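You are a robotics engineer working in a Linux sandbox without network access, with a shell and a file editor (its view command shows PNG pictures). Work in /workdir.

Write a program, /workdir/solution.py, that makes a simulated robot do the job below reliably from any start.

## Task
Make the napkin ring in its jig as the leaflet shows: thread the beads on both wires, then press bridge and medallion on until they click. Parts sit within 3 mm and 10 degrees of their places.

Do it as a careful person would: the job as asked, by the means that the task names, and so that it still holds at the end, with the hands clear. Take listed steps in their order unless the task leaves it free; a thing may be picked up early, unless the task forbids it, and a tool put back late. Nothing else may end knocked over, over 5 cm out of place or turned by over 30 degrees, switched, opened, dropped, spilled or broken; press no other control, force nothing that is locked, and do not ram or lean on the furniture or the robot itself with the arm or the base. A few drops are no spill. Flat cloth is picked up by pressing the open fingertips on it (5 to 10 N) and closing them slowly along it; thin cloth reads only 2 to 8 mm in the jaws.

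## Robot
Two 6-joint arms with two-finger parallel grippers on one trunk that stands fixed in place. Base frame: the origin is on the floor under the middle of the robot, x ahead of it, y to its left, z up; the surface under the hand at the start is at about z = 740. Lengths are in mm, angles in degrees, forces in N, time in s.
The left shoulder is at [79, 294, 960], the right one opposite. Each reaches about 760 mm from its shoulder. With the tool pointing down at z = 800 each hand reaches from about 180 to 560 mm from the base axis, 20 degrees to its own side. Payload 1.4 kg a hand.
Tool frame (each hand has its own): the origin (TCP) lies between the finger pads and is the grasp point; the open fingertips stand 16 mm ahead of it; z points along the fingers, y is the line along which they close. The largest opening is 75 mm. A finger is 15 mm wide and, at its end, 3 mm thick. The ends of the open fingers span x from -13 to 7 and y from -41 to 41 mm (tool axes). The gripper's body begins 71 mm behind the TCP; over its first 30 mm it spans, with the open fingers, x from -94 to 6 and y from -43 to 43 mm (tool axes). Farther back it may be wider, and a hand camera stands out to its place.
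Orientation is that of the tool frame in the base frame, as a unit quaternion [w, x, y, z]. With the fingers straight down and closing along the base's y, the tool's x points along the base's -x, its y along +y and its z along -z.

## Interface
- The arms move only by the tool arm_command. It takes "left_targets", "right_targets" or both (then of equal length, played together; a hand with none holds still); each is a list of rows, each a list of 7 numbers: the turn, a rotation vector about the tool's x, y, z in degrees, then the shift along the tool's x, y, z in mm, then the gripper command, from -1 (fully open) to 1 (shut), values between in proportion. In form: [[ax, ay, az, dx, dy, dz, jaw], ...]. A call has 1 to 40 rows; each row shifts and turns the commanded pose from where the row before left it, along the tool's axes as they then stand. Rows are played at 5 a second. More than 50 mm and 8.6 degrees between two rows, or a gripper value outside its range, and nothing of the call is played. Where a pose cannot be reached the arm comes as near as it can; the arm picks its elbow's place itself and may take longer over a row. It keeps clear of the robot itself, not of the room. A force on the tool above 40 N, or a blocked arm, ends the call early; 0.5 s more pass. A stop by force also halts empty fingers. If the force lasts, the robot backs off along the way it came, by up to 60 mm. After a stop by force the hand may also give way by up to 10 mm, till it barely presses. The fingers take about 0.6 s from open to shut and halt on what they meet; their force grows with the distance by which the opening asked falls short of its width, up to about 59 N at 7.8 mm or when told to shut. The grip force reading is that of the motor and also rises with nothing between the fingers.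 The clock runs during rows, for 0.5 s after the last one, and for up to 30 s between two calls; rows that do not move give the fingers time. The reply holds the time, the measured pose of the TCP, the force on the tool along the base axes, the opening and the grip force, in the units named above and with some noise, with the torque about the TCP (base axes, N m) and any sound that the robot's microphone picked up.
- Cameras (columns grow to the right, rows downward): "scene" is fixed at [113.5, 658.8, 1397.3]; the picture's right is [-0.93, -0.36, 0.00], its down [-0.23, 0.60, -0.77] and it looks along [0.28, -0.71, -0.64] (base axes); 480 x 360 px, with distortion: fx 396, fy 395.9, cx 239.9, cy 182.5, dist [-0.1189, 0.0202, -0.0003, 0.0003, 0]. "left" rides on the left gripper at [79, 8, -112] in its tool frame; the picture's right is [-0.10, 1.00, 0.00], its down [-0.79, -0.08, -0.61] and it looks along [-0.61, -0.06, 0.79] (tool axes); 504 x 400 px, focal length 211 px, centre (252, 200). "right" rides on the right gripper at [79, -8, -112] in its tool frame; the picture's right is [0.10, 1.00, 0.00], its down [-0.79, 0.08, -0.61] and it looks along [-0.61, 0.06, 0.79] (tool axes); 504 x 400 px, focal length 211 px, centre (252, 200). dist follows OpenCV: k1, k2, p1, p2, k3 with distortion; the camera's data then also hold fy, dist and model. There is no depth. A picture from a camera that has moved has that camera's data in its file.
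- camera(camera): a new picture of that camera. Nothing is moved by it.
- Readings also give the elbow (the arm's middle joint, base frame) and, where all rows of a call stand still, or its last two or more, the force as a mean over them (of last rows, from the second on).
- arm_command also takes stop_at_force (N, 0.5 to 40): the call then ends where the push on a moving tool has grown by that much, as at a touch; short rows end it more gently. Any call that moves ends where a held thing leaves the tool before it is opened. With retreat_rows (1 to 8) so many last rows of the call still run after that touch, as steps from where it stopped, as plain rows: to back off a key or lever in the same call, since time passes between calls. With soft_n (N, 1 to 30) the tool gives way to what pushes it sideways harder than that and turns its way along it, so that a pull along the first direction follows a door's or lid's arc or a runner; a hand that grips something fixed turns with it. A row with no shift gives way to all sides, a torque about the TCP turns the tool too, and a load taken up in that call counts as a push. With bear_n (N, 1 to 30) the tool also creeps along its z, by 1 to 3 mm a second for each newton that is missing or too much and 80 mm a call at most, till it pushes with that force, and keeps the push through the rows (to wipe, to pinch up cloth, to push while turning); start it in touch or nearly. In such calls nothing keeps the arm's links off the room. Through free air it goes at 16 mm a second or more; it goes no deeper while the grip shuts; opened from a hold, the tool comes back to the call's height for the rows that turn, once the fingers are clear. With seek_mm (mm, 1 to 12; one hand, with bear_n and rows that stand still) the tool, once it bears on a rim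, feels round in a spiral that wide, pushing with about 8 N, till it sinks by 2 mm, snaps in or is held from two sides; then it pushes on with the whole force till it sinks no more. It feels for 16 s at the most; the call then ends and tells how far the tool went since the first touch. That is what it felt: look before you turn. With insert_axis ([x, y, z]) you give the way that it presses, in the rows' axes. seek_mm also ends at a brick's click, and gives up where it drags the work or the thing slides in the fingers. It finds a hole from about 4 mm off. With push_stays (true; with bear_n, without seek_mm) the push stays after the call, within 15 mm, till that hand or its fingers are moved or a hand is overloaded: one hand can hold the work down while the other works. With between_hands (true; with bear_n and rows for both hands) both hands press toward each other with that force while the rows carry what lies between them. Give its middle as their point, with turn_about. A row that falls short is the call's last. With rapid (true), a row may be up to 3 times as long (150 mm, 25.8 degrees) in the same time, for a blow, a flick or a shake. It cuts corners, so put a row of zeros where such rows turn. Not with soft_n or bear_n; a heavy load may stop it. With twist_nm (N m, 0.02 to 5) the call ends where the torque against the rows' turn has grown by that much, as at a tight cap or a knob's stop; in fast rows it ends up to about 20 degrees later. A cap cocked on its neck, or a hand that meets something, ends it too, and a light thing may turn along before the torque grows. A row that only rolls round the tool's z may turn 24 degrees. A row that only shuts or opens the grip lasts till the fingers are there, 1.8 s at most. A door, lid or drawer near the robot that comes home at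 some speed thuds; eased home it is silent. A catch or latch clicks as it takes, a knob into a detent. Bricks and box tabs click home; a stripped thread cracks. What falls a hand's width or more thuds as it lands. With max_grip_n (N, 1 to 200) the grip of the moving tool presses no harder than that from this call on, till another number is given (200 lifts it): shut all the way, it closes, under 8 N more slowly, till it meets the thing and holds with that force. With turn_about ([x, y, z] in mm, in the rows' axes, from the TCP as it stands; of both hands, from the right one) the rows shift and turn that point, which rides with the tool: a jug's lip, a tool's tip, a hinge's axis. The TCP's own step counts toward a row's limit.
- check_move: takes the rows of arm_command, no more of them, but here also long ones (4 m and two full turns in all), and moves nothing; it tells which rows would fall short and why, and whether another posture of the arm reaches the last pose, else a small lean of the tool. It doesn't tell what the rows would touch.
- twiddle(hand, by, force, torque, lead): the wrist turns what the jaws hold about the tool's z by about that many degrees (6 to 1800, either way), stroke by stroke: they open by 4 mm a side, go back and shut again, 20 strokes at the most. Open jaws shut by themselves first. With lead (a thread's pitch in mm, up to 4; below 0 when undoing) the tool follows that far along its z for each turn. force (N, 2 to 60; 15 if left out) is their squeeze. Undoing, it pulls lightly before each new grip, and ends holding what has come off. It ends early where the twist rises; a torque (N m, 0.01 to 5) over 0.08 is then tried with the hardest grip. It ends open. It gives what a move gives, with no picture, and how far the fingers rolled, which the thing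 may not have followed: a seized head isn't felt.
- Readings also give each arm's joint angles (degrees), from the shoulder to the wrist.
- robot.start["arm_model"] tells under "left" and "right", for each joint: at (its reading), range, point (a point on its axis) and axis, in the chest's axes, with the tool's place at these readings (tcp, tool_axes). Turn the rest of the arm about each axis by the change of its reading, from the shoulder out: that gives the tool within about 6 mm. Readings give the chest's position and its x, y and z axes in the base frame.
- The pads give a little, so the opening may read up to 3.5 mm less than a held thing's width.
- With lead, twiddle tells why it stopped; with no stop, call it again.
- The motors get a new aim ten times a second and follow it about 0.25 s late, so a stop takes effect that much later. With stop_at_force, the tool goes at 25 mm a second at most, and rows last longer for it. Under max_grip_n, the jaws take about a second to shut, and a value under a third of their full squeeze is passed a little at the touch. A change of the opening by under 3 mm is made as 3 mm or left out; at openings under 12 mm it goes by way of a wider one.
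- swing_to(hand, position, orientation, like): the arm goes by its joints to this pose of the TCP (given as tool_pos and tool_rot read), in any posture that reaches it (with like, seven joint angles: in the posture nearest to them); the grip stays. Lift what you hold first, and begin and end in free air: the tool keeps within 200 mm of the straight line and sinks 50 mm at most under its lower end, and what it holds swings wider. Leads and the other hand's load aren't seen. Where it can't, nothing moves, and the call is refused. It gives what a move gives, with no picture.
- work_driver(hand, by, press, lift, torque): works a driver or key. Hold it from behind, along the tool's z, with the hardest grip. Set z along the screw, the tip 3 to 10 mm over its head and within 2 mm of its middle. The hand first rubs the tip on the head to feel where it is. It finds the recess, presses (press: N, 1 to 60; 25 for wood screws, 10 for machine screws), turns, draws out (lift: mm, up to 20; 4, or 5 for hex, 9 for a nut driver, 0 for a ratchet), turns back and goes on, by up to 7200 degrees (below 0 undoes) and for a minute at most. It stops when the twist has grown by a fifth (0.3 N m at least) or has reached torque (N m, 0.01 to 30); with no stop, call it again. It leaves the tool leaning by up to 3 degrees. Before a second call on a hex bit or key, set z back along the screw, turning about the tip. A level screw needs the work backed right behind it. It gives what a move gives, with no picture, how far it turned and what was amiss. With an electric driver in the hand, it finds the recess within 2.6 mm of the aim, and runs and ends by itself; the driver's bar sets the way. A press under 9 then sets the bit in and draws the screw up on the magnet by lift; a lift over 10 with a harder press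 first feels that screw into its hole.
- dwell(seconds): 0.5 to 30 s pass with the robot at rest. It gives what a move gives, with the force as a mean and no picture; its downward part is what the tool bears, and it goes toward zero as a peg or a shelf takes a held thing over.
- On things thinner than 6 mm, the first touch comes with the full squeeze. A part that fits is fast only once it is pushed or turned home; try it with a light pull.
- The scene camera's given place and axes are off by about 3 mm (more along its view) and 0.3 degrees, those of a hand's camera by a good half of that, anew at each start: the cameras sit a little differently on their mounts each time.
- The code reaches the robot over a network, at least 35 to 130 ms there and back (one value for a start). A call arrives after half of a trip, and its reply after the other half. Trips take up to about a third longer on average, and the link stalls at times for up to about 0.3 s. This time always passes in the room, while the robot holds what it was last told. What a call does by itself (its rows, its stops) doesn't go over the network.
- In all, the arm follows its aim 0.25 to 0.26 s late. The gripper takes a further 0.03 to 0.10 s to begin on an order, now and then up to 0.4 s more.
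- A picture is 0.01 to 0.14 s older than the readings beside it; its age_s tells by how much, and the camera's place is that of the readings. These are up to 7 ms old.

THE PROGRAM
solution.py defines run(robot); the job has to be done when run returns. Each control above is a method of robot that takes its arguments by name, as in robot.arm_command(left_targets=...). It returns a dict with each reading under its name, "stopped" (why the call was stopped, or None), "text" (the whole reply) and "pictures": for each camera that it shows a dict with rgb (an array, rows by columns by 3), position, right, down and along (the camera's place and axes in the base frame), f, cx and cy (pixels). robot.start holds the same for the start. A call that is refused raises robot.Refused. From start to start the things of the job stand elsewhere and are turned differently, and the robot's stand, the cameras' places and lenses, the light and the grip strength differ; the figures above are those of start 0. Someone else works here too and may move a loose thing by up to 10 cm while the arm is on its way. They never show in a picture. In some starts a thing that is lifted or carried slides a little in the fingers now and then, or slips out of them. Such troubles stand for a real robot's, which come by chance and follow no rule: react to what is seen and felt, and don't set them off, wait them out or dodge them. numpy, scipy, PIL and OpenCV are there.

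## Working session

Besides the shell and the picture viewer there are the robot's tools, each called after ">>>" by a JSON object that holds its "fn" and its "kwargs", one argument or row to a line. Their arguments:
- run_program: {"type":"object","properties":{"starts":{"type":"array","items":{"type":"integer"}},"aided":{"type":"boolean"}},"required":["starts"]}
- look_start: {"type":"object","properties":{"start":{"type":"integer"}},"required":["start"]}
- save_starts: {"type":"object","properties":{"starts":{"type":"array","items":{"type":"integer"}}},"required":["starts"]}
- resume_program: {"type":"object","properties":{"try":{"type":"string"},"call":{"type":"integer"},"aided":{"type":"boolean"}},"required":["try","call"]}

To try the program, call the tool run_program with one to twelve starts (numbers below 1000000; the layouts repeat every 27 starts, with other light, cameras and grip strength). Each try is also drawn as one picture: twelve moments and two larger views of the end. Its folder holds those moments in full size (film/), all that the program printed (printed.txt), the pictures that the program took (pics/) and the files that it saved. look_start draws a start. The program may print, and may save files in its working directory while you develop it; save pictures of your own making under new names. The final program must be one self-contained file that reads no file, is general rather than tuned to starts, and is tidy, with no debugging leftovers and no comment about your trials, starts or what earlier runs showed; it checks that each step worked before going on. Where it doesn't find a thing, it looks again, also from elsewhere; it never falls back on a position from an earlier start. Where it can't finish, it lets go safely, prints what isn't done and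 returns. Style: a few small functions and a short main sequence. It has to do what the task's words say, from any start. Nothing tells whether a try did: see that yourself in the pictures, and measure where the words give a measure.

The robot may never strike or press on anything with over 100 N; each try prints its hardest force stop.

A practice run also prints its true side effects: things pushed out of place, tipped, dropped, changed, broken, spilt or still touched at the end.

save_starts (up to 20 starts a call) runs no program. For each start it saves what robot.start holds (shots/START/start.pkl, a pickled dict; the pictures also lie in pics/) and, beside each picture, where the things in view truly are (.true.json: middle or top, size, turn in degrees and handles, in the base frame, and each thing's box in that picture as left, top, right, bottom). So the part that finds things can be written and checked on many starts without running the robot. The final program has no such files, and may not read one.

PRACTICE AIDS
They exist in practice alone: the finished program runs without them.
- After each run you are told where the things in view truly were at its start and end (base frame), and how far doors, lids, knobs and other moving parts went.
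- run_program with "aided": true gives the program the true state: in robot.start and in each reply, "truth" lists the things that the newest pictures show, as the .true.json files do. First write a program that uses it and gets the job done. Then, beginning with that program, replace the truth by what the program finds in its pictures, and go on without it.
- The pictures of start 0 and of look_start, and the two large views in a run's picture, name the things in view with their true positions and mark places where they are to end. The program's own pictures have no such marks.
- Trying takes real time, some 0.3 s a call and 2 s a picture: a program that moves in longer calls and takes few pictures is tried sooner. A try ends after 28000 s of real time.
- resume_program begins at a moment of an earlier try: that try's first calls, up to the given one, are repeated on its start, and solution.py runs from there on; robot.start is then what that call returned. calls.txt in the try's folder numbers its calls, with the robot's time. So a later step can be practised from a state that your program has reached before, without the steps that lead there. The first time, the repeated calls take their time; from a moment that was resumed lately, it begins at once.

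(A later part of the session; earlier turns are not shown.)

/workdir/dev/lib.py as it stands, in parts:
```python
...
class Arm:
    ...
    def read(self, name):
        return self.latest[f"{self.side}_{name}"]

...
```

```bash
cd /workdir; cat /tmp/g.sh; cat /tmp/pic.sh; grep -v steer runs/025_start1082/notes.txt | cut -c1-220 | sed -n '1,200p' | tail -75
```

```text
#!/bin/bash
# digest of runs: g.sh pattern
for d in /workdir/runs/$1; do echo "== $d $(tail -1 $d/calls.txt)"; grep -E "${2:-TROUBLE|MISS|REGRIP|pressed|STOP [^N]|Error|thud|seen}" $d/notes.txt | cut -c1-${3:-170}; done
#!/bin/bash
# pic.sh run from to : names of the from-th .. to-th camera pictures (b-a in the notes' [a/b])
ls /workdir/runs/$1/pics/*.png | grep -v '/000_' | awk -F/ '{split($NF,a,"_"); print a[1]+0, $0}' | sort -n | sed -n "$2,$3p" | cut -d' ' -f2
[40/54] STATE built1
[40/54] BUILT white 
[42/58] inspected white [-44.2   75.31   6.59] [-0.  0.  1.] 
[42/58] plan 1.0 left w17.0 pad[ 2.5  0.  12. ] pick z[ 0.2  -0.54 -0.82] y[0.94 0.34 0.  ] q[-28  47  94  10  23  34] | put [  0. -30.  86.] z[ 0.44 -0.37 -0.82] y[0.64 0.77 0.  ] q[-39  57  56  30   1  -1]
[44/61] pregrasp 0.76 [ 0.06  0.17 -0.14] 
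[51/69] grasp [-0.34 -1.26  0.15] 14.8 [-1.2, -0.1, 1.4]
[53/72]   look 0.95 [ -0.3  -29.04  96.08]  []
[69/88] opened [0.21 0.27 0.59]
[70/89] backed [  0.7   -0.12 -17.83]
[72/92]    colours {'white': 1.0, 'blue': 0.0, 'gold': 0.0, 'green': 0.0}
[72/92] STATE built2
[72/92] BUILT white 
[76/98] inspected blue [-120.44  -75.81    6.72] [-0.  0.  1.] 
[76/98] plan 0.7 right w17.0 pad[ 2.5  0.  11.2] pick z[ 0.5   0.29 -0.82] y[-0.5   0.87 -0.  ] q[ 26  30 130 -12  -3  -6] | put [ 0. 30. 86.] z[ 0.5   0.29 -0.82] y[-0.5   0.87  0.  ] q[31 47 76 25  0 -2]
[78/101] pregrasp 1.0 [-0.21 -0.04 -0.2 ] 
[84/108] grasp [-1.26  1.98  0.69] 14.6 [-0.7, 0.2, -0.4]
[86/111]   look 0.91 [-2.79 29.03 96.05]  []
[100/125] opened [ 0.15 -0.41 -0.  ]
[101/126] backed [  0.81  -0.62 -17.89]
[103/129]    colours {'white': 0.0, 'blue': 1.0, 'gold': 0.0, 'green': 0.0}
[103/129] STATE built3
[103/129] BUILT blue 
[105/133] inspected blue [100.12 -64.6    6.99] [-0. -0.  1.] 
[105/133] plan 0.7 right w17.0 pad[ 2.5  0.  11.2] pick z[ 0.6   0.22 -0.77] y[-0.34  0.94  0.  ] q[18 63 66 13 -2 -5] | put [  0. -30.  86.] z[ 0.56  0.32 -0.77] y[-0.5   0.87  0.  ] q[24 38 95 10 -4 -7]
[107/136] pregrasp 1.0 [-0.4   0.6  -0.16] 
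[113/143] grasp [-1.4   0.1  -0.21] 15.6 [-1.3, -1.3, 0.0]
[116/147]   look 0.81 [  0.37 -30.    94.82]  []
[124/156]   look 0.81 [  0.61 -28.71  84.62]  []
[124/156] MISS 0 0
[125/158]   look 0.82 [  0.68 -28.97  93.14]  []
[135/169]   look 0.83 [ -0.64 -30.15  83.58]  []
[135/169] MISS -1 0
[136/171]   look 0.88 [  0.77 -29.24  95.  ]  []
[151/186] opened [ 6.67  0.8  -0.81]
[153/188] backed [  1.89   0.7  -18.35]
[155/191]    colours {'white': 0.019999999552965164, 'blue': 0.0, 'gold': 0.0, 'green': 0.0}
[156/193]    colours {'white': 0.0, 'blue': 0.0, 'gold': 0.0, 'green': 0.0}
[157/195]    colours {'white': 0.009999999776482582, 'blue': 0.0, 'gold': 0.49000000953674316, 'green': 0.0}
[157/195] TROUBLE the blue bead is not on the ring
[158/197]    colours {'white': 0.019999999552965164, 'blue': 0.0, 'gold': 0.0, 'green': 0.0}
[159/199]    colours {'white': 0.0, 'blue': 0.0, 'gold': 0.0, 'green': 0.0}
[160/201]    colours {'white': 0.009999999776482582, 'blue': 0.0, 'gold': 0.5, 'green': 0.0}
[170/219] parts [('medallion', array([  10., -139.,   22.])), ('bridge', array([96., -9.,  6.])), ('green', array([-48., 126.,  17.])), ('green', array([ 48., 175.,  17.])), ('blue', array([18., 30., 23.])), ('gold', arr
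[172/223] inspected blue [18.09 27.09 23.02] [-0.  0.  1.] 
[172/223] TROUBLE the blue bead cannot be reached
[173/225]    colours {'white': 0.0, 'blue': 0.0, 'gold': 0.0, 'green': 0.0}
[174/227]    colours {'white': 0.029999999329447746, 'blue': 0.0, 'gold': 0.0, 'green': 0.0}
[175/229]    colours {'white': 0.0, 'blue': 0.0, 'gold': 0.0, 'green': 0.0}
[186/248] parts [('medallion', array([   9., -139.,   22.])), ('bridge', array([96., -9.,  6.])), ('green', array([-48., 126.,  17.])), ('green', array([ 48., 174.,  17.])), ('blue', array([18., 30., 23.])), ('gold', arr
[188/252] inspected blue [17.08 30.5  23.07] [-0. -0.  1.] 
[188/252] TROUBLE the blue bead cannot be reached
[189/254]    colours {'white': 0.0, 'blue': 0.0, 'gold': 0.0, 'green': 0.0}
[190/256]    colours {'white': 0.0, 'blue': 0.0, 'gold': 0.0, 'green': 0.0}
[191/258]    colours {'white': 0.009999999776482582, 'blue': 0.0, 'gold': 0.49000000953674316, 'green': 0.0}
[201/276] parts [('medallion', array([  10., -139.,   22.])), ('bridge', array([96., -9.,  6.])), ('green', array([-48., 126.,  17.])), ('green', array([ 48., 174.,  17.])), ('blue', array([18., 30., 23.])), ('gold', arr
[203/280] inspected blue [18.07 27.95 23.04] [ 0. -0.  1.] 
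[203/280] TROUBLE the blue bead cannot be reached
[204/282]    colours {'white': 0.0, 'blue': 0.0, 'gold': 0.0, 'green': 0.0}
[205/284]    colours {'white': 0.05999999865889549, 'blue': 0.0, 'gold': 0.0, 'green': 0.0}
[206/286]    colours {'white': 0.0, 'blue': 0.0, 'gold': 0.0, 'green': 0.0}
[215/303] parts [('medallion', array([   9., -139.,   22.])), ('bridge', array([96., -9.,  6.])), ('green', array([-48., 126.,  17.])), ('green', array([ 48., 174.,  17.])), ('blue', array([18., 30., 23.])), ('gold', arr
[217/307] inspected blue [17.16 30.36 23.08] [-0. -0.  1.] 
[217/307] TROUBLE the blue bead cannot be reached
[218/309]    colours {'white': 0.0, 'blue': 0.0, 'gold': 0.0, 'green': 0.0}
[219/311]    colours {'white': 0.0, 'blue': 0.0, 'gold': 0.0, 'green': 0.0}
[220/313]    colours {'white': 0.009999999776482582, 'blue': 0.0, 'gold': 0.5, 'green': 0.0}
[230/331] parts [('medallion', array([   9., -139.,   22.])), ('bridge', array([96., -9.,  6.])), ('green', array([-48., 126.,  17.])), ('green', array([ 48., 174.,  17.])), ('blue', array([18., 30., 23.])), ('gold', arr
[232/335] inspected blue [17.91 28.05 23.01] [-0.  0.  1.] 
[232/335] TROUBLE the blue bead cannot be reached
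[233/337]    colours {'white': 0.0, 'blue': 0.0, 'gold': 0.0, 'green': 0.0}
[234/339]    colours {'white': 0.03999999910593033, 'blue': 0.0, 'gold': 0.0, 'green': 0.0}
[236/342]    colours {'white': 0.0, 'blue': 0.0, 'gold': 0.0, 'green': 0.0}
[247/361] parts [('medallion', array([  10., -139.,   22.])), ('bridge', array([96., -9.,  6.])), ('green', array([-48., 126.,  17.])), ('green', array([ 48., 175.,  17.])), ('blue', array([18., 30., 23.])), ('gold', arr
[249/365] inspected blue [17.2  30.45 23.08] [0. 0. 1.] 
[249/365] TROUBLE the blue bead cannot be reached
```

```bash
cd /workdir && grep -n "inspected bridge" runs/025_start1084/notes.txt; awk '/STATE built8/{p=1} p' runs/025_start1084/notes.txt | grep -v steer | cut -c1-200 | head -120
```

```text
175:[253/311] inspected bridge [-130.71   87.23    5.99] [ 0.98  0.18 -0.  ] 
536:[604/712] inspected bridge [-130.55   85.99    5.97] [ 0.98  0.18 -0.  ] 
769:[833/980] inspected bridge [112.19  -3.67   4.82] [-0.  0.  1.] 
[251/307] STATE built8
[251/307] BUILT gold 
[253/311] inspected bridge [-130.71   87.23    5.99] [ 0.98  0.18 -0.  ] 
[253/311] plan 5.1 left w16.0 pad[ 1.  -3.  13.1] pick z[-0.12 -0.02 -0.99] y[ 0.98  0.18 -0.12] q[-26  35 113  35   5  53] | put [ 0.  0. 77.] z[ 0.98 -0.   -0.19] y[ 0.19 -0.    0.98] q[-47  51 134 
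[255/314] pregrasp 0.75 [ 0.47 -0.31  0.03] 
[260/320] grasp [-2.04  0.77  0.82] 15.2 [1.8, -1.4, 3.1]
[261/321] STATE bridge_held
[262/323]   look 0.77 [-1.93 -0.18 93.26]  []
[279/341]   look 0.76 [ 0.66 -0.16 81.01]  []
[279/341] MISS 0 0
[280/343]   look 0.75 [-2.02  0.05 91.57]  []
[297/361]   look 0.78 [ 0.06  1.26 81.08]  []
[297/361] MISS -1 0
[298/363]   look 0.77 [-1.75 -0.16 93.66]  []
[316/382]   look 0.75 [ 1.73 -2.48 82.52]  []
[316/382] MISS 1 0
[317/384]   look 0.77 [-1.83 -0.8  92.83]  []
[333/401]   look 0.79 [-2.93  0.95 83.27]  []
[333/401] MISS -2 0
[334/403]   look 0.77 [-1.87 -0.37 92.35]  []
[353/423]   look 0.74 [ 3.59 -4.6  81.77]  []
[353/423] MISS 2 0
[354/425]   look 0.78 [-1.68 -0.5  95.  ]  []
[372/444]   look 0.8 [ 1.03  0.95 81.28]  []
[372/444] MISS -0.5 1
[373/446]   look 0.76 [-1.95  0.21 93.7 ]  []
[390/464]   look 0.8 [-0.67 -1.1  83.12]  []
[390/464] MISS -0.5 -1
[391/466]   look 0.76 [-2.11 -0.09 94.97]  []
[408/484]   look 0.77 [ 2.49  2.12 82.7 ]  []
[408/484] MISS 0.5 1
[409/486]   look 0.78 [-1.04 -0.05 91.58]  []
[424/502]   look 0.75 [ 0.4  -3.86 83.04]  []
[424/502] MISS 0.5 -1
[425/504]   look 0.76 [-2.24  0.01 96.  ]  []
[443/523]   look 0.79 [-3.75  2.13 84.01]  []
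[443/523] MISS -3 0
[444/525]   look 0.78 [-1.97 -0.94 92.64]  []
[464/546]   look 0.81 [ 5.12 -3.64 81.9 ]  []
[464/546] MISS 3 0
[465/548]   look 0.76 [-1.29 -1.17 93.68]  []
[485/569]   look 0.74 [-0.01  2.06 81.21]  []
[485/569] MISS -1.5 1
[486/571]   look 0.75 [-2.71 -0.17 95.01]  []
[503/589]   look 0.78 [-2.55 -0.79 83.31]  []
[503/589] MISS -1.5 -1
[504/591]   look 0.78 [-3.28 -0.98 92.74]  []
[521/609]   look 0.78 [ 4.69 -0.03 81.63]  []
[521/609] MISS 1.5 1
[522/611]   look 0.78 [-1.97  0.95 94.46]  []
[540/630]   look 0.77 [ 1.7  -4.91 82.09]  []
[540/630] MISS 1.5 -1
[541/632]   look 0.75 [-2.56 -0.92 92.41]  []
[558/650]   look 0.77 [ 1.56  3.21 82.48]  []
[558/650] MISS 0 2
[559/652]   look 0.76 [-2.03 -0.11 94.47]  []
[576/670]   look 0.77 [-0.29 -3.95 83.21]  []
[576/670] MISS 0 -2
[577/671] TROUBLE the bridge did not go on
[586/681] opened [ 0.   -1.67  1.49]
[588/683] backed [ -0.32  -0.77 -20.01]
[590/686]    seen 0.0 [ 0.  0. 77.]  []
[591/688]    seen 0.19047619047619047 [ 0.64 -0.59 77.63]  []
[592/690]    seen 0.0 [ 0.  0. 77.]  []
[601/707] parts [('medallion', array([-132.,   -5.,   11.])), ('bridge', array([-130.,   86.,    6.])), ('green', array([ 48., 175.,  17.])), ('green', array([-48., 126.,  17.]))] [  0. 209.]
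[604/712] inspected bridge [-130.55   85.99    5.97] [ 0.98  0.18 -0.  ] 
[604/712] plan 5.1 left w16.0 pad[ 1.  -3.  13.1] pick z[-0.12 -0.02 -0.99] y[ 0.98  0.18 -0.12] q[-26  35 113  35   5  53] | put [ 0.  0. 77.] z[ 0.98 -0.   -0.19] y[ 0.19 -0.    0.98] q[-46  51 134 
[606/715] pregrasp 0.84 [ 0.7  -0.29  0.  ] 
[612/722] grasp [-1.43  0.55 -0.31] 15.2 [2.1, -1.4, 3.6]
[613/723] STATE bridge_held
[614/725]   look 0.78 [-2.54  0.24 92.3 ]  []
[631/743]   look 0.8 [ 0.37  0.65 81.14]  []
[631/743] MISS 0 0
[632/745]   look 0.77 [-2.14  1.15 92.64]  []
[649/763]   look 0.8 [ 0.13  0.88 81.13]  []
[649/763] MISS -1 0
[650/765]   look 0.76 [-2.9   0.54 94.74]  []
[669/785]   look 0.76 [ 2.76 -1.57 82.43]  []
[669/785] MISS 1 0
[670/787]   look 0.77 [-1.56 -0.08 94.67]  []
[686/804]   look 0.79 [-1.76  1.95 83.32]  []
[686/804] MISS -2 0
[687/806]   look 0.77 [-2.32 -0.27 92.1 ]  []
[704/824]   look 0.76 [ 2.86 -2.48 81.99]  []
[704/824] MISS 2 0
[705/826]   look 0.78 [-2.78  0.78 93.03]  []
[723/845]   look 0.75 [ 1.46  0.65 81.76]  []
[723/845] MISS -0.5 1
[724/847]   look 0.77 [-1.21  0.96 94.23]  []
[741/865]   look 0.78 [-0.83 -2.49 83.33]  []
[741/865] MISS -0.5 -1
[742/867]   look 0.74 [-2.77 -0.15 93.24]  []
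[759/885]   look 0.79 [ 2.74  1.42 81.88]  []
[759/885] MISS 0.5 1
[760/887]   look 0.77 [-2.01  2.16 95.1 ]  []
[779/907]   look 0.75 [ 1.13 -2.86 82.91]  []
[779/907] MISS 0.5 -1
[780/909]   look 0.76 [-2.95 -0.4  93.04]  []
[797/927]   look 0.82 [-3.51  3.27 83.93]  []
[797/927] MISS -3 0
[798/929]   look 0.78 [-3.53  2.08 94.74]  []
[813/944] opened [ 0.21 -0.6  -0.19]
[814/945] backed [  0.27  -1.33 -19.47]
[816/948]    seen 0.0 [ 0.  0. 77.]  []
[817/950]    seen 0.2 [-0.35 -0.36 77.32]  []
[818/952]    seen 0.0 [ 0.  0. 77.]  []
[818/952] TROUBLE the bridge is not on the ring
[819/954]    seen 0.0 [ 0.  0. 77.]  []
[820/956]    seen 0.17391304347826086 [ 0.19 -0.97 77.91]  []
[821/958]    seen 0.0 [ 0.  0. 77.]  []
[830/975] parts [('medallion', array([-132.,   -5.,   11.])), ('bridge', array([112.,  -4.,   5.])), ('green', array([ 48., 175.,  17.])), ('green', array([-48., 126.,  17.]))] [  0. 209.]
[833/980] inspected bridge [112.19  -3.67   4.82] [-0.  0.  1.] 
[833/980] plan 2.0 left w12.0 pad[ 2.5  0.  13.4] pick z[ 0.27 -0.42 -0.87] y[0.85 0.53 0.  ] q[-18  62  62  29  19  35] | put [ 0.  0. 77.] z[-0.   -0.5  -0.87] y[ 1. -0.  0.] q[-20  39  87  41  28  
[835/983] pregrasp 0.69 [-0.79  0.49 -0.69] 
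[840/989] grasp [-0.33 -0.33 -0.02] 11.2 [-1.0, 0.5, 1.0]
[841/990] STATE bridge_held
[842/992]   look 0.81 [ 2.59  2.11 97.  ]  []
[859/1010]   look 0.78 [ 0.65 -1.49 82.8 ]  []
[859/1010] MISS 0 0
[860/1012]   look 0.77 [-0.82  0.67 90.77]  []
```

```bash
cd /workdir && awk '/\[105\/133\] inspected/{p=1} /\[155\/191\]/{p=0} p' runs/025_start1082/notes.txt | cut -c1-200; cat dev/view.py; /tmp/pic.sh 025_start1082 28 36
```

```text
[105/133] inspected blue [100.12 -64.6    6.99] [-0. -0.  1.] 
[105/133] plan 0.7 right w17.0 pad[ 2.5  0.  11.2] pick z[ 0.6   0.22 -0.77] y[-0.34  0.94  0.  ] q[18 63 66 13 -2 -5] | put [  0. -30.  86.] z[ 0.56  0.32 -0.77] y[-0.5   0.87  0.  ] q[24 38 95 10 -4
[107/136] pregrasp 1.0 [-0.4   0.6  -0.16] 
[113/143] grasp [-1.4   0.1  -0.21] 15.6 [-1.3, -1.3, 0.0]
[116/147]   look 0.81 [  0.37 -30.    94.82]  []
[117/148]    steer 2.0 [  0.27 -29.91  93.82] [0.13 0.32 0.22] [-0.7, -0.2, 2.0]
[118/149]    steer 2.0 [  0.99 -29.71  91.64] [0.12 0.36 0.19] [-2.1, -0.1, 0.5]
[119/150]    steer 1.4 [  0.37 -29.33  89.8 ] [-0.11 -0.2  -0.08] [0.3, -0.5, 0.1]
[120/151]    steer 1.9 [ -1.5  -29.59  85.92] [-0.04 -0.3  -0.19] [1.4, 0.3, -0.4]
[121/152]    steer 0.4 [ -0.07 -29.49  86.99] [ 0.19 -0.   -0.05] [-1.4, -0.9, 0.3]
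[122/153]    steer 2.0 [  0.73 -30.44  85.37] [0.09 0.23 0.03] [-0.8, -0.1, 0.0]
[123/154]    steer 1.7 [  1.35 -29.41  84.89] [0.12 0.13 0.03] [0.9, -0.1, 2.8]
[124/155]    steer 0.6 [  1.85 -30.2   85.52] [-0.11  0.55 -0.01] [-1.3, -0.4, 0.5]
[124/156]   look 0.81 [  0.61 -28.71  84.62]  []
[124/156] MISS 0 0
[125/158]   look 0.82 [  0.68 -28.97  93.14]  []
[126/159]    steer 0.0 [ -1.62 -29.77  93.52] [ 0.17  0.23 -0.08] [2.6, 1.1, -0.1]
[127/160]    steer 1.0 [ -0.71 -31.99  93.64] [ 0.3   0.16 -0.04] [-1.3, 0.5, -1.6]
[128/161]    steer 1.0 [ -1.71 -32.1   92.27] [ 0.07 -0.06  0.1 ] [4.7, 2.2, -1.6]
[129/162]    steer 1.2 [ -2.34 -30.87  91.86] [0.03 0.05 0.11] [-3.8, -1.8, 0.1]
[130/163]    steer 1.7 [ -1.96 -29.88  90.22] [-0.03  0.02 -0.03] [-1.4, -1.2, 0.6]
[131/164]    steer 1.1 [ -1.74 -30.91  89.46] [ 0.04 -0.07 -0.14] [0.3, 0.7, 0.9]
[132/165]    steer 2.0 [ -0.93 -31.75  88.05] [-0.03  0.02 -0.03] [-2.2, -0.4, 0.2]
[133/166]    steer 1.6 [ -2.25 -30.64  86.26] [-0.04 -0.09  0.06] [1.1, 0.1, 0.0]
[134/167]    steer 1.8 [ -1.63 -31.7   84.13] [-0.03  0.02 -0.03] [-2.9, -0.3, 1.4]
[135/168]    steer 2.0 [ -0.11 -32.03  83.69] [ 0.06 -0.06  0.1 ] [3.0, 1.1, 0.3]
[135/169]   look 0.83 [ -0.64 -30.15  83.58]  []
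[135/169] MISS -1 0
[136/171]   look 0.88 [  0.77 -29.24  95.  ]  []
[137/172]    steer 1.9 [  0.58 -29.96  93.46] [ 0.29  0.01 -0.1 ] [-4.5, -1.0, 0.5]
[138/173]    steer 0.9 [  1.89 -28.63  95.  ] [ 0.12  0.08 -0.03] [-1.6, -0.2, 0.7]
[139/174]    steer 2.0 [  0.95 -29.75  91.78] [ 0.09  0.33 -0.15] [-0.3, 0.4, 0.5]
[140/175]    steer 1.6 [  0.26 -28.85  91.12] [-0.14 -0.   -0.26] [-2.0, -1.9, 1.1]
[141/176]    steer 1.0 [  1.36 -28.16  90.11] [-0.02 -0.12  0.15] [-2.9, -1.3, 0.3]
[142/177]    steer 1.7 [  2.17 -29.61  89.33] [-0.03 -0.12  0.15] [0.5, 0.3, 0.1]
[143/178]    steer 1.6 [  1.76 -29.24  86.19] [-0.06 -0.12  0.25] [-2.6, -1.0, 0.1]
[144/179]    steer 2.0 [  1.35 -29.35  84.2 ] [-0.02 -0.26  0.28] [1.0, 0.2, 1.3]
[145/180]    steer 2.0 [  1.49 -28.79  83.57] [-0.21  0.09 -0.15] [-2.0, -1.6, 1.0]
[146/181]    steer 2.0 [  3.68 -28.51  81.79] [0.16 0.31 0.02] [-3.9, -1.7, -0.1]
[147/182]    steer 0.0 [  0.34 -30.16  78.88] [-0.08  0.25  0.04] [2.4, 0.6, -0.8]
[151/186] opened [ 6.67  0.8  -0.81]
[153/188] backed [  1.89   0.7  -18.35]
import sys
from PIL import Image, ImageDraw
# usage: view.py out scale cols [crop x0,y0,x1,y1 (after rotation) or -] files...
out,scale,cols,crop=sys.argv[1],float(sys.argv[2]),int(sys.argv[3]),sys.argv[4]
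ims=[]
for f in sys.argv[5:]:
    im=Image.open(f).convert('RGB')
    if 'scene' not in f and 'film' not in f: im=im.rotate(180)
    if crop!='-': im=im.crop([int(v) for v in crop.split(',')])
    im=im.resize((int(im.width*scale),int(im.height*scale)),Image.BICUBIC)
    ImageDraw.Draw(im).text((3,3),f.split('/')[-1],fill=(255,255,0))
    ims.append(im)
w=max(i.width for i in ims);h=max(i.height for i in ims)
W=Image.new('RGB',(w*min(cols,len(ims)),h*((len(ims)+cols-1)//cols)))
for k,i in enumerate(ims): W.paste(i,(w*(k%cols),h*(k//cols)))
W.save(out)
/workdir/runs/025_start1082/pics/159_right.png
/workdir/runs/025_start1082/pics/162_right.png
/workdir/runs/025_start1082/pics/169_right.png
/workdir/runs/025_start1082/pics/174_right.png
/workdir/runs/025_start1082/pics/184_right.png
/workdir/runs/025_start1082/pics/186_right.png
/workdir/runs/025_start1082/pics/198_right.png
/workdir/runs/025_start1082/pics/200_right.png
/workdir/runs/025_start1082/pics/222_right.png
```

```bash
cd /workdir && ls runs/025_start1082/pics/*.png | sed -n 1,50p | xargs -n1 basename | tr '\n' ' '; sed -n 130,195p runs/025_start1082/calls.txt | cut -c1-100 | grep camera
```

```text
000_left.png 000_right.png 000_scene.png 006_right.png 009_right.png 011_right.png 014_right.png 019_left.png 021_left.png 024_left.png 026_left.png 029_left.png 031_left.png 035_left.png 042_left.png 049_left.png 067_left.png 069_left.png 072_left.png 076_left.png 084_left.png 089_left.png 112_left.png 117_right.png 119_right.png 123_right.png 129_right.png 134_right.png 154_right.png 156_right.png 159_right.png 162_right.png 169_right.png 174_right.png 184_right.png 186_right.png 198_right.png 200_right.png 222_right.png 224_right.png 226_right.png 228_right.png 231_right.png 233_right.png 235_right.png 237_right.png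 239_right.png 242_right.png 245_left.png 247_left.png 131 186.8 s camera
133 190.5 s camera
136 196.3 s camera
142 201.1 s camera
147 208.3 s camera
156 216.4 s camera
158 218.1 s camera
169 228.4 s camera
171 230.4 s camera
191 253.2 s camera
193 256.2 s camera
195 260.6 s camera
```

```bash
cd /workdir && P=runs/025_start1082/pics; python dev/view.py /tmp/a.png 2.2 3 150,130,370,400 $P/162_right.png $P/169_right.png $P/174_right.png $P/184_right.png $P/186_right.png $P/198_right.png $P/200_right.png $P/222_right.png $P/134_right.png
```

```text
(no output)
```

View /tmp/a.png

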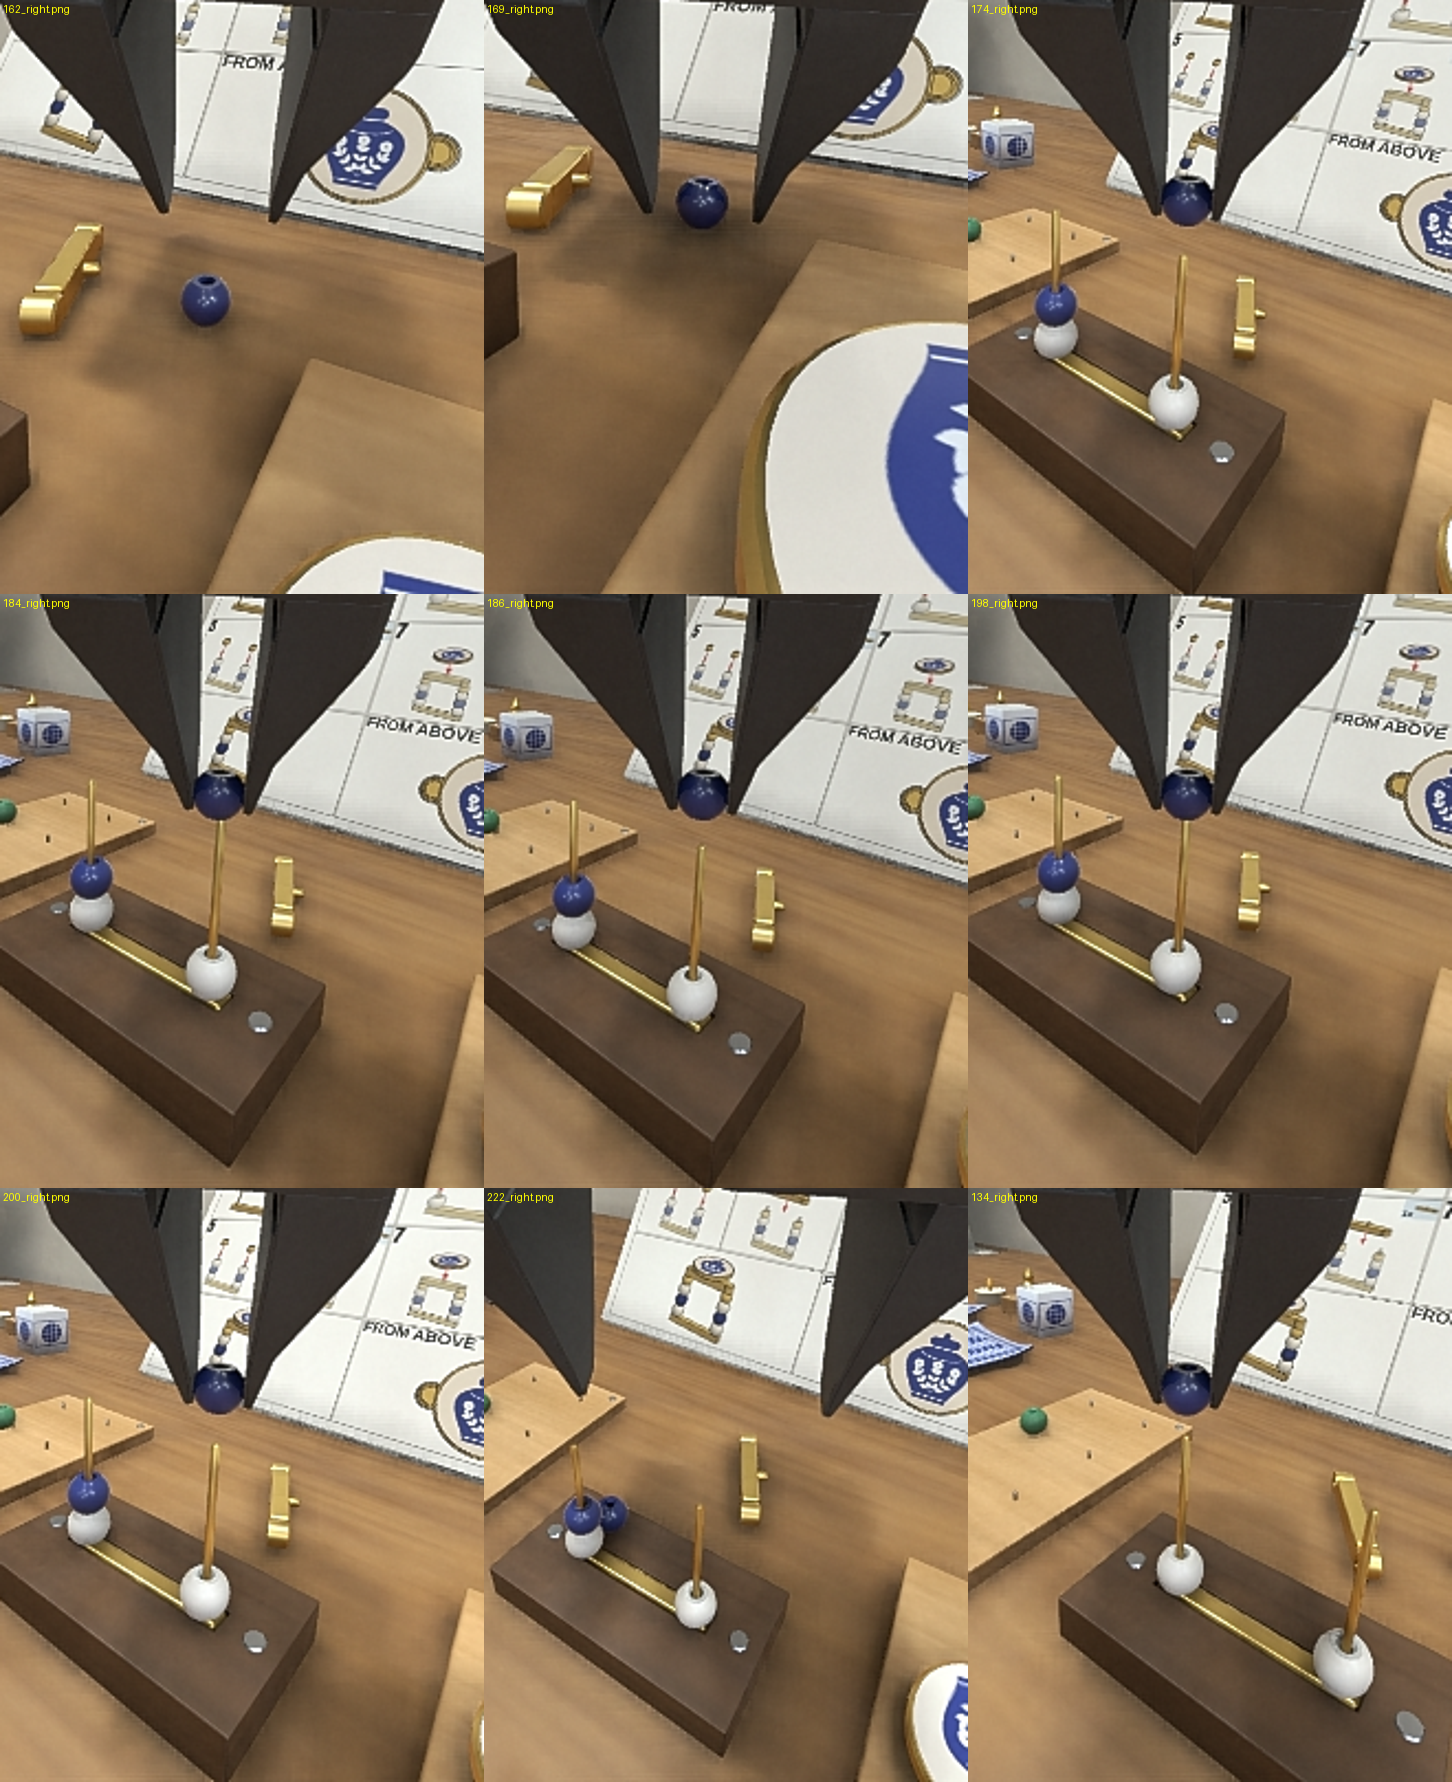

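```bash
cd /workdir && cat > dev/slipstats.py <<'P'
import sys,glob,re,numpy as np
kind=sys.argv[1]
for pat in sys.argv[2:]:
  for d in sorted(glob.glob('/workdir/runs/'+pat)):
    try: L=open(d+'/notes.txt').read().split('\n')
    except: continue
    cur=None;seq=[];out=[]
    for i,l in enumerate(L):
        m=re.search(r'inspected (\w+)',l)
        if m: cur=m.group(1)
        if ' plan ' in l: pl=re.search(r'w(\d+)',l).group(1)
        k='bead' if cur in('white','blue','gold') else cur
        if k!=kind: continue
        if 'steer' in l or ' look ' in l:
            v=re.findall(r'\[([^\]]*)\]',l)[1].split(); seq.append(('s' if 'steer' in l else 'l',[float(x) for x in v],l))
        if 'MISS' in l or 'opened' in l:
            if seq:
                s=[x for x in seq if x[0]=='s']
                if s:
                    e=re.search(r'ERR (\[[^\]]*\]) tilt (\d+)',seq[-1][2])
                    out.append('%s w%s s%.1f %s%s'%('M' if 'MISS' in l else 'OK',pl,s[-1][1][2],'l%.1f'%seq[-1][1][2] if seq[-1][0]=='l' else '', ' true%.1f t%s'%(seq[-1][1][2]-float(e.group(1)[1:-1].split()[2]),e.group(2)) if e else ''))
            seq=[]
        if 'grasp' in l or 'backed' in l or 'pressed' in l: seq=[]
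    print(d.split('/')[-1],' | '.join(out[:9]))
P
python dev/slipstats.py bridge '022*' '023*' '024*' '025*'
```

```text
022_start1 OK w15 s77.3 
022_start13 OK w15 s78.9 l78.4 true81.0 t86
022_start14 M w9 s81.0 l83.3 true84.0 t3 | OK w9 s77.2 
022_start2 OK w15 s77.3 
022_start23 OK w15 s77.4 
022_start26 OK w15 s77.2 
022_start6 OK w15 s78.5 l80.1 true82.0 t8
022_start7 OK w15 s77.3 
023_start119 OK w16 s77.4 
023_start147 
023_start177 M w16 s82.3 l83.0 true84.0 t11 | OK w16 s79.4 l80.3 true82.0 t8
023_start205 OK w16 s77.6 l77.3 true79.0 t4
023_start233 OK w16 s77.3 
023_start261 OK w16 s77.4 
023_start289 OK w16 s79.7 l79.7 true81.0 t8
023_start317 OK w16 s77.5 
023_start345 OK w16 s76.8 
023_start40 OK w12 s78.3 l78.9 true78.0 t0
023_start62 OK w16 s76.9 
023_start91 OK w16 s77.4 
024_start552 OK w16 s77.5 
024_start589 OK w16 s77.3 
024_start618 OK w16 s79.1 l79.6 true82.0 t9
024_start646 OK w16 s77.3 
024_start648 OK w16 s76.8 
024_start677 OK w16 s77.2 
024_start705 OK w16 s77.4 
024_start733 OK w16 s79.7 l80.1 true82.0 t9
025_start1080 OK w16 s77.4 
025_start1081 OK w16 s79.0 l80.1
025_start1082 
025_start1083 OK w16 s77.4 
025_start1084 M w16 s80.1 l81.0 | M w16 s78.8 l81.1 | M w16 s80.3 l82.5 | M w16 s81.7 l83.3 | M w16 s80.6 l81.8 | M w16 s79.4 l81.3 | M w16 s81.0 l83.1 | M w16 s80.7 l82.7 | M w16 s81.6 l83.0
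025_start1085 M w16 s82.3 l81.7 | M w16 s80.2 l81.5 | OK w16 s77.4 
025_start1086 OK w16 s78.8 l79.9
025_start1087 M w16 s80.8 l81.4 | M w16 s79.5 l81.2 | OK w16 s75.8 
025_start1088 OK w16 s77.3 
025_start1089 OK w16 s77.4 
025_start1090 OK w16 s77.4 
025_start1091 OK w16 s77.4 
```

```bash
cd /workdir && cat > /tmp/cp.py <<'P'
import sys,glob
# cp.py run callnumbers... -> picture files of those camera calls
run=sys.argv[1]
cams=[int(l.split()[0]) for l in open(f'/workdir/runs/{run}/calls.txt') if 'camera' in l]
fs=sorted([f for f in glob.glob(f'/workdir/runs/{run}/pics/*.png') if '/000_' not in f],key=lambda f:int(f.split('/')[-1].split('_')[0]))
print(' '.join(fs[cams.index(int(c))] for c in sys.argv[2:]))
P
python dev/view.py /tmp/a.png 2.2 3 110,110,400,340 $(python /tmp/cp.py 025_start1084 323 341 361 401 423 523); awk '/\[261\/321\]/{p=1} /\[298\/363\]/{p=0} p' runs/025_start1084/notes.txt | cut -c1-200
```

```text
[261/321] STATE bridge_held
[262/323]   look 0.77 [-1.93 -0.18 93.26]  []
[263/324]    steer 0.0 [-0.63 -0.38 91.95] [ 0.2  -0.74 -0.11] [-1.2, 1.2, 2.8]
[264/325]    steer 1.9 [ 0.99 -0.2  90.62] [-0.04 -0.17 -0.19] [-1.8, 0.9, 1.9]
[265/326]    steer 1.4 [-0.32 -0.15 89.34] [ 0.14 -0.   -0.15] [0.7, 0.3, 0.8]
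[266/327]    steer 2.0 [-0.41 -0.13 87.32] [ 0.07 -0.06 -0.2 ] [-0.4, 0.5, 1.5]
[267/328]    steer 2.0 [ 0.75 -0.08 85.4 ] [-0.03 -0.06 -0.08] [-0.8, 1.1, 3.1]
[268/329]    steer 1.9 [ 0.58 -1.33 85.28] [-0.16  0.22  0.23] [0.1, -0.4, 1.2]
[269/330]    steer 0.6 [ 0.13  1.11 83.31] [0.3  0.34 0.3 ] [0.9, -1.1, -3.2]
[270/331]    steer 1.2 [-0.09  1.03 83.  ] [ 0.09  0.17 -0.08] [-1.1, 0.5, 0.0]
[271/332]    steer 1.4 [ 0.04  0.23 81.25] [-0.03  0.06 -0.07] [-0.2, 0.4, -0.7]
[272/333]    steer 2.0 [ 0.27 -0.51 81.35] [ 0.08 -0.29 -0.2 ] [-1.2, 1.1, 1.4]
[273/334]    steer 2.0 [ 0.42 -0.4  80.87] [ 0.09 -0.17 -0.09] [0.3, 0.6, 2.4]
[274/335]    steer 2.0 [ 1.41  0.43 80.12] [ 0.04  0.68 -0.02] [-0.4, 1.3, 4.2]
[275/336]    steer 0.6 [ 0.41 -0.85 80.82] [ 0.49  1.26 -0.06] [0.5, 0.5, -0.9]
[276/337]    steer 1.6 [ 0.6  -0.92 80.41] [0.56 0.63 0.1 ] [1.2, 1.3, 2.3]
[277/338]    steer 1.3 [ 0.12 -0.63 80.38] [0.5  0.57 0.05] [1.7, -0.8, 1.3]
[278/339]    steer 2.0 [-0.06 -0.44 80.1 ] [ 0.15  0.12 -0.03] [0.2, 0.1, 5.2]
[279/340]    steer 2.0 [ 0.55 -0.03 80.12] [ 0.26  0.23 -0.05] [1.4, -0.2, 2.3]
[279/341]   look 0.76 [ 0.66 -0.16 81.01]  []
[279/341] MISS 0 0
[280/343]   look 0.75 [-2.02  0.05 91.57]  []
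[281/344]    steer 1.4 [-1.75 -1.08 91.82] [ 0.17 -0.5   0.08] [-0.4, 0.0, 1.4]
[282/345]    steer 0.0 [-0.99  1.26 91.  ] [ 0.05 -0.15  0.09] [-0.1, -0.8, 0.9]
[283/346]    steer 2.0 [-1.73  1.25 88.63] [ 0.05 -0.28 -0.02] [-0.7, 0.5, 2.1]
[284/347]    steer 2.0 [-1.34  0.3  86.81] [ 0.39  0.07 -0.05] [-0.1, 0.1, -0.5]
[285/348]    steer 2.0 [-1.13  0.9  85.48] [-0.06 -0.04  0.11] [-0.3, -0.1, 1.8]
[286/349]    steer 2.0 [-1.54  1.75 83.57] [-0.16  0.14 -0.28] [-0.8, 0.1, 2.0]
[287/350]    steer 1.9 [-2.15  0.48 81.96] [-0.27  0.02 -0.27] [-0.8, 0.6, 2.4]
[288/351]    steer 1.8 [-1.13 -0.41 80.45] [-0.05 -0.16  0.22] [-0.3, 0.6, 1.8]
[289/352]    steer 0.7 [-0.79  0.43 80.45] [ 0.07 -0.04  0.21] [0.0, -0.6, 3.1]
[290/353]    steer 1.6 [-1.13  0.2  80.31] [ 0.19  0.37 -0.2 ] [0.4, 0.3, 0.7]
[291/354]    steer 1.7 [-1.23  1.96 80.39] [ 0.3   0.71 -0.21] [2.0, -1.7, 0.1]
[292/355]    steer 1.4 [-0.86 -0.03 80.03] [0.61 0.58 0.33] [0.6, -0.9, 1.7]
[293/356]    steer 1.1 [-0.86  0.07 80.03] [0.33 0.48 0.01] [0.6, -0.1, 1.9]
[294/357]    steer 1.2 [-1.33  0.26 79.92] [0.33 0.48 0.01] [1.4, 0.4, 2.7]
[295/358]    steer 1.9 [-1.26  0.84 80.01] [ 0.42  0.14 -0.23] [0.2, 0.0, 1.4]
[296/359]    steer 2.0 [-1.34  0.19 79.56] [0.18 0.42 0.2 ] [0.8, -0.1, 4.6]
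[297/360]    steer 1.8 [-0.36  1.22 78.85] [ 0.26  0.54 -0.04] [0.4, 0.4, 5.9]
[297/361]   look 0.78 [ 0.06  1.26 81.08]  []
[297/361] MISS -1 0
```

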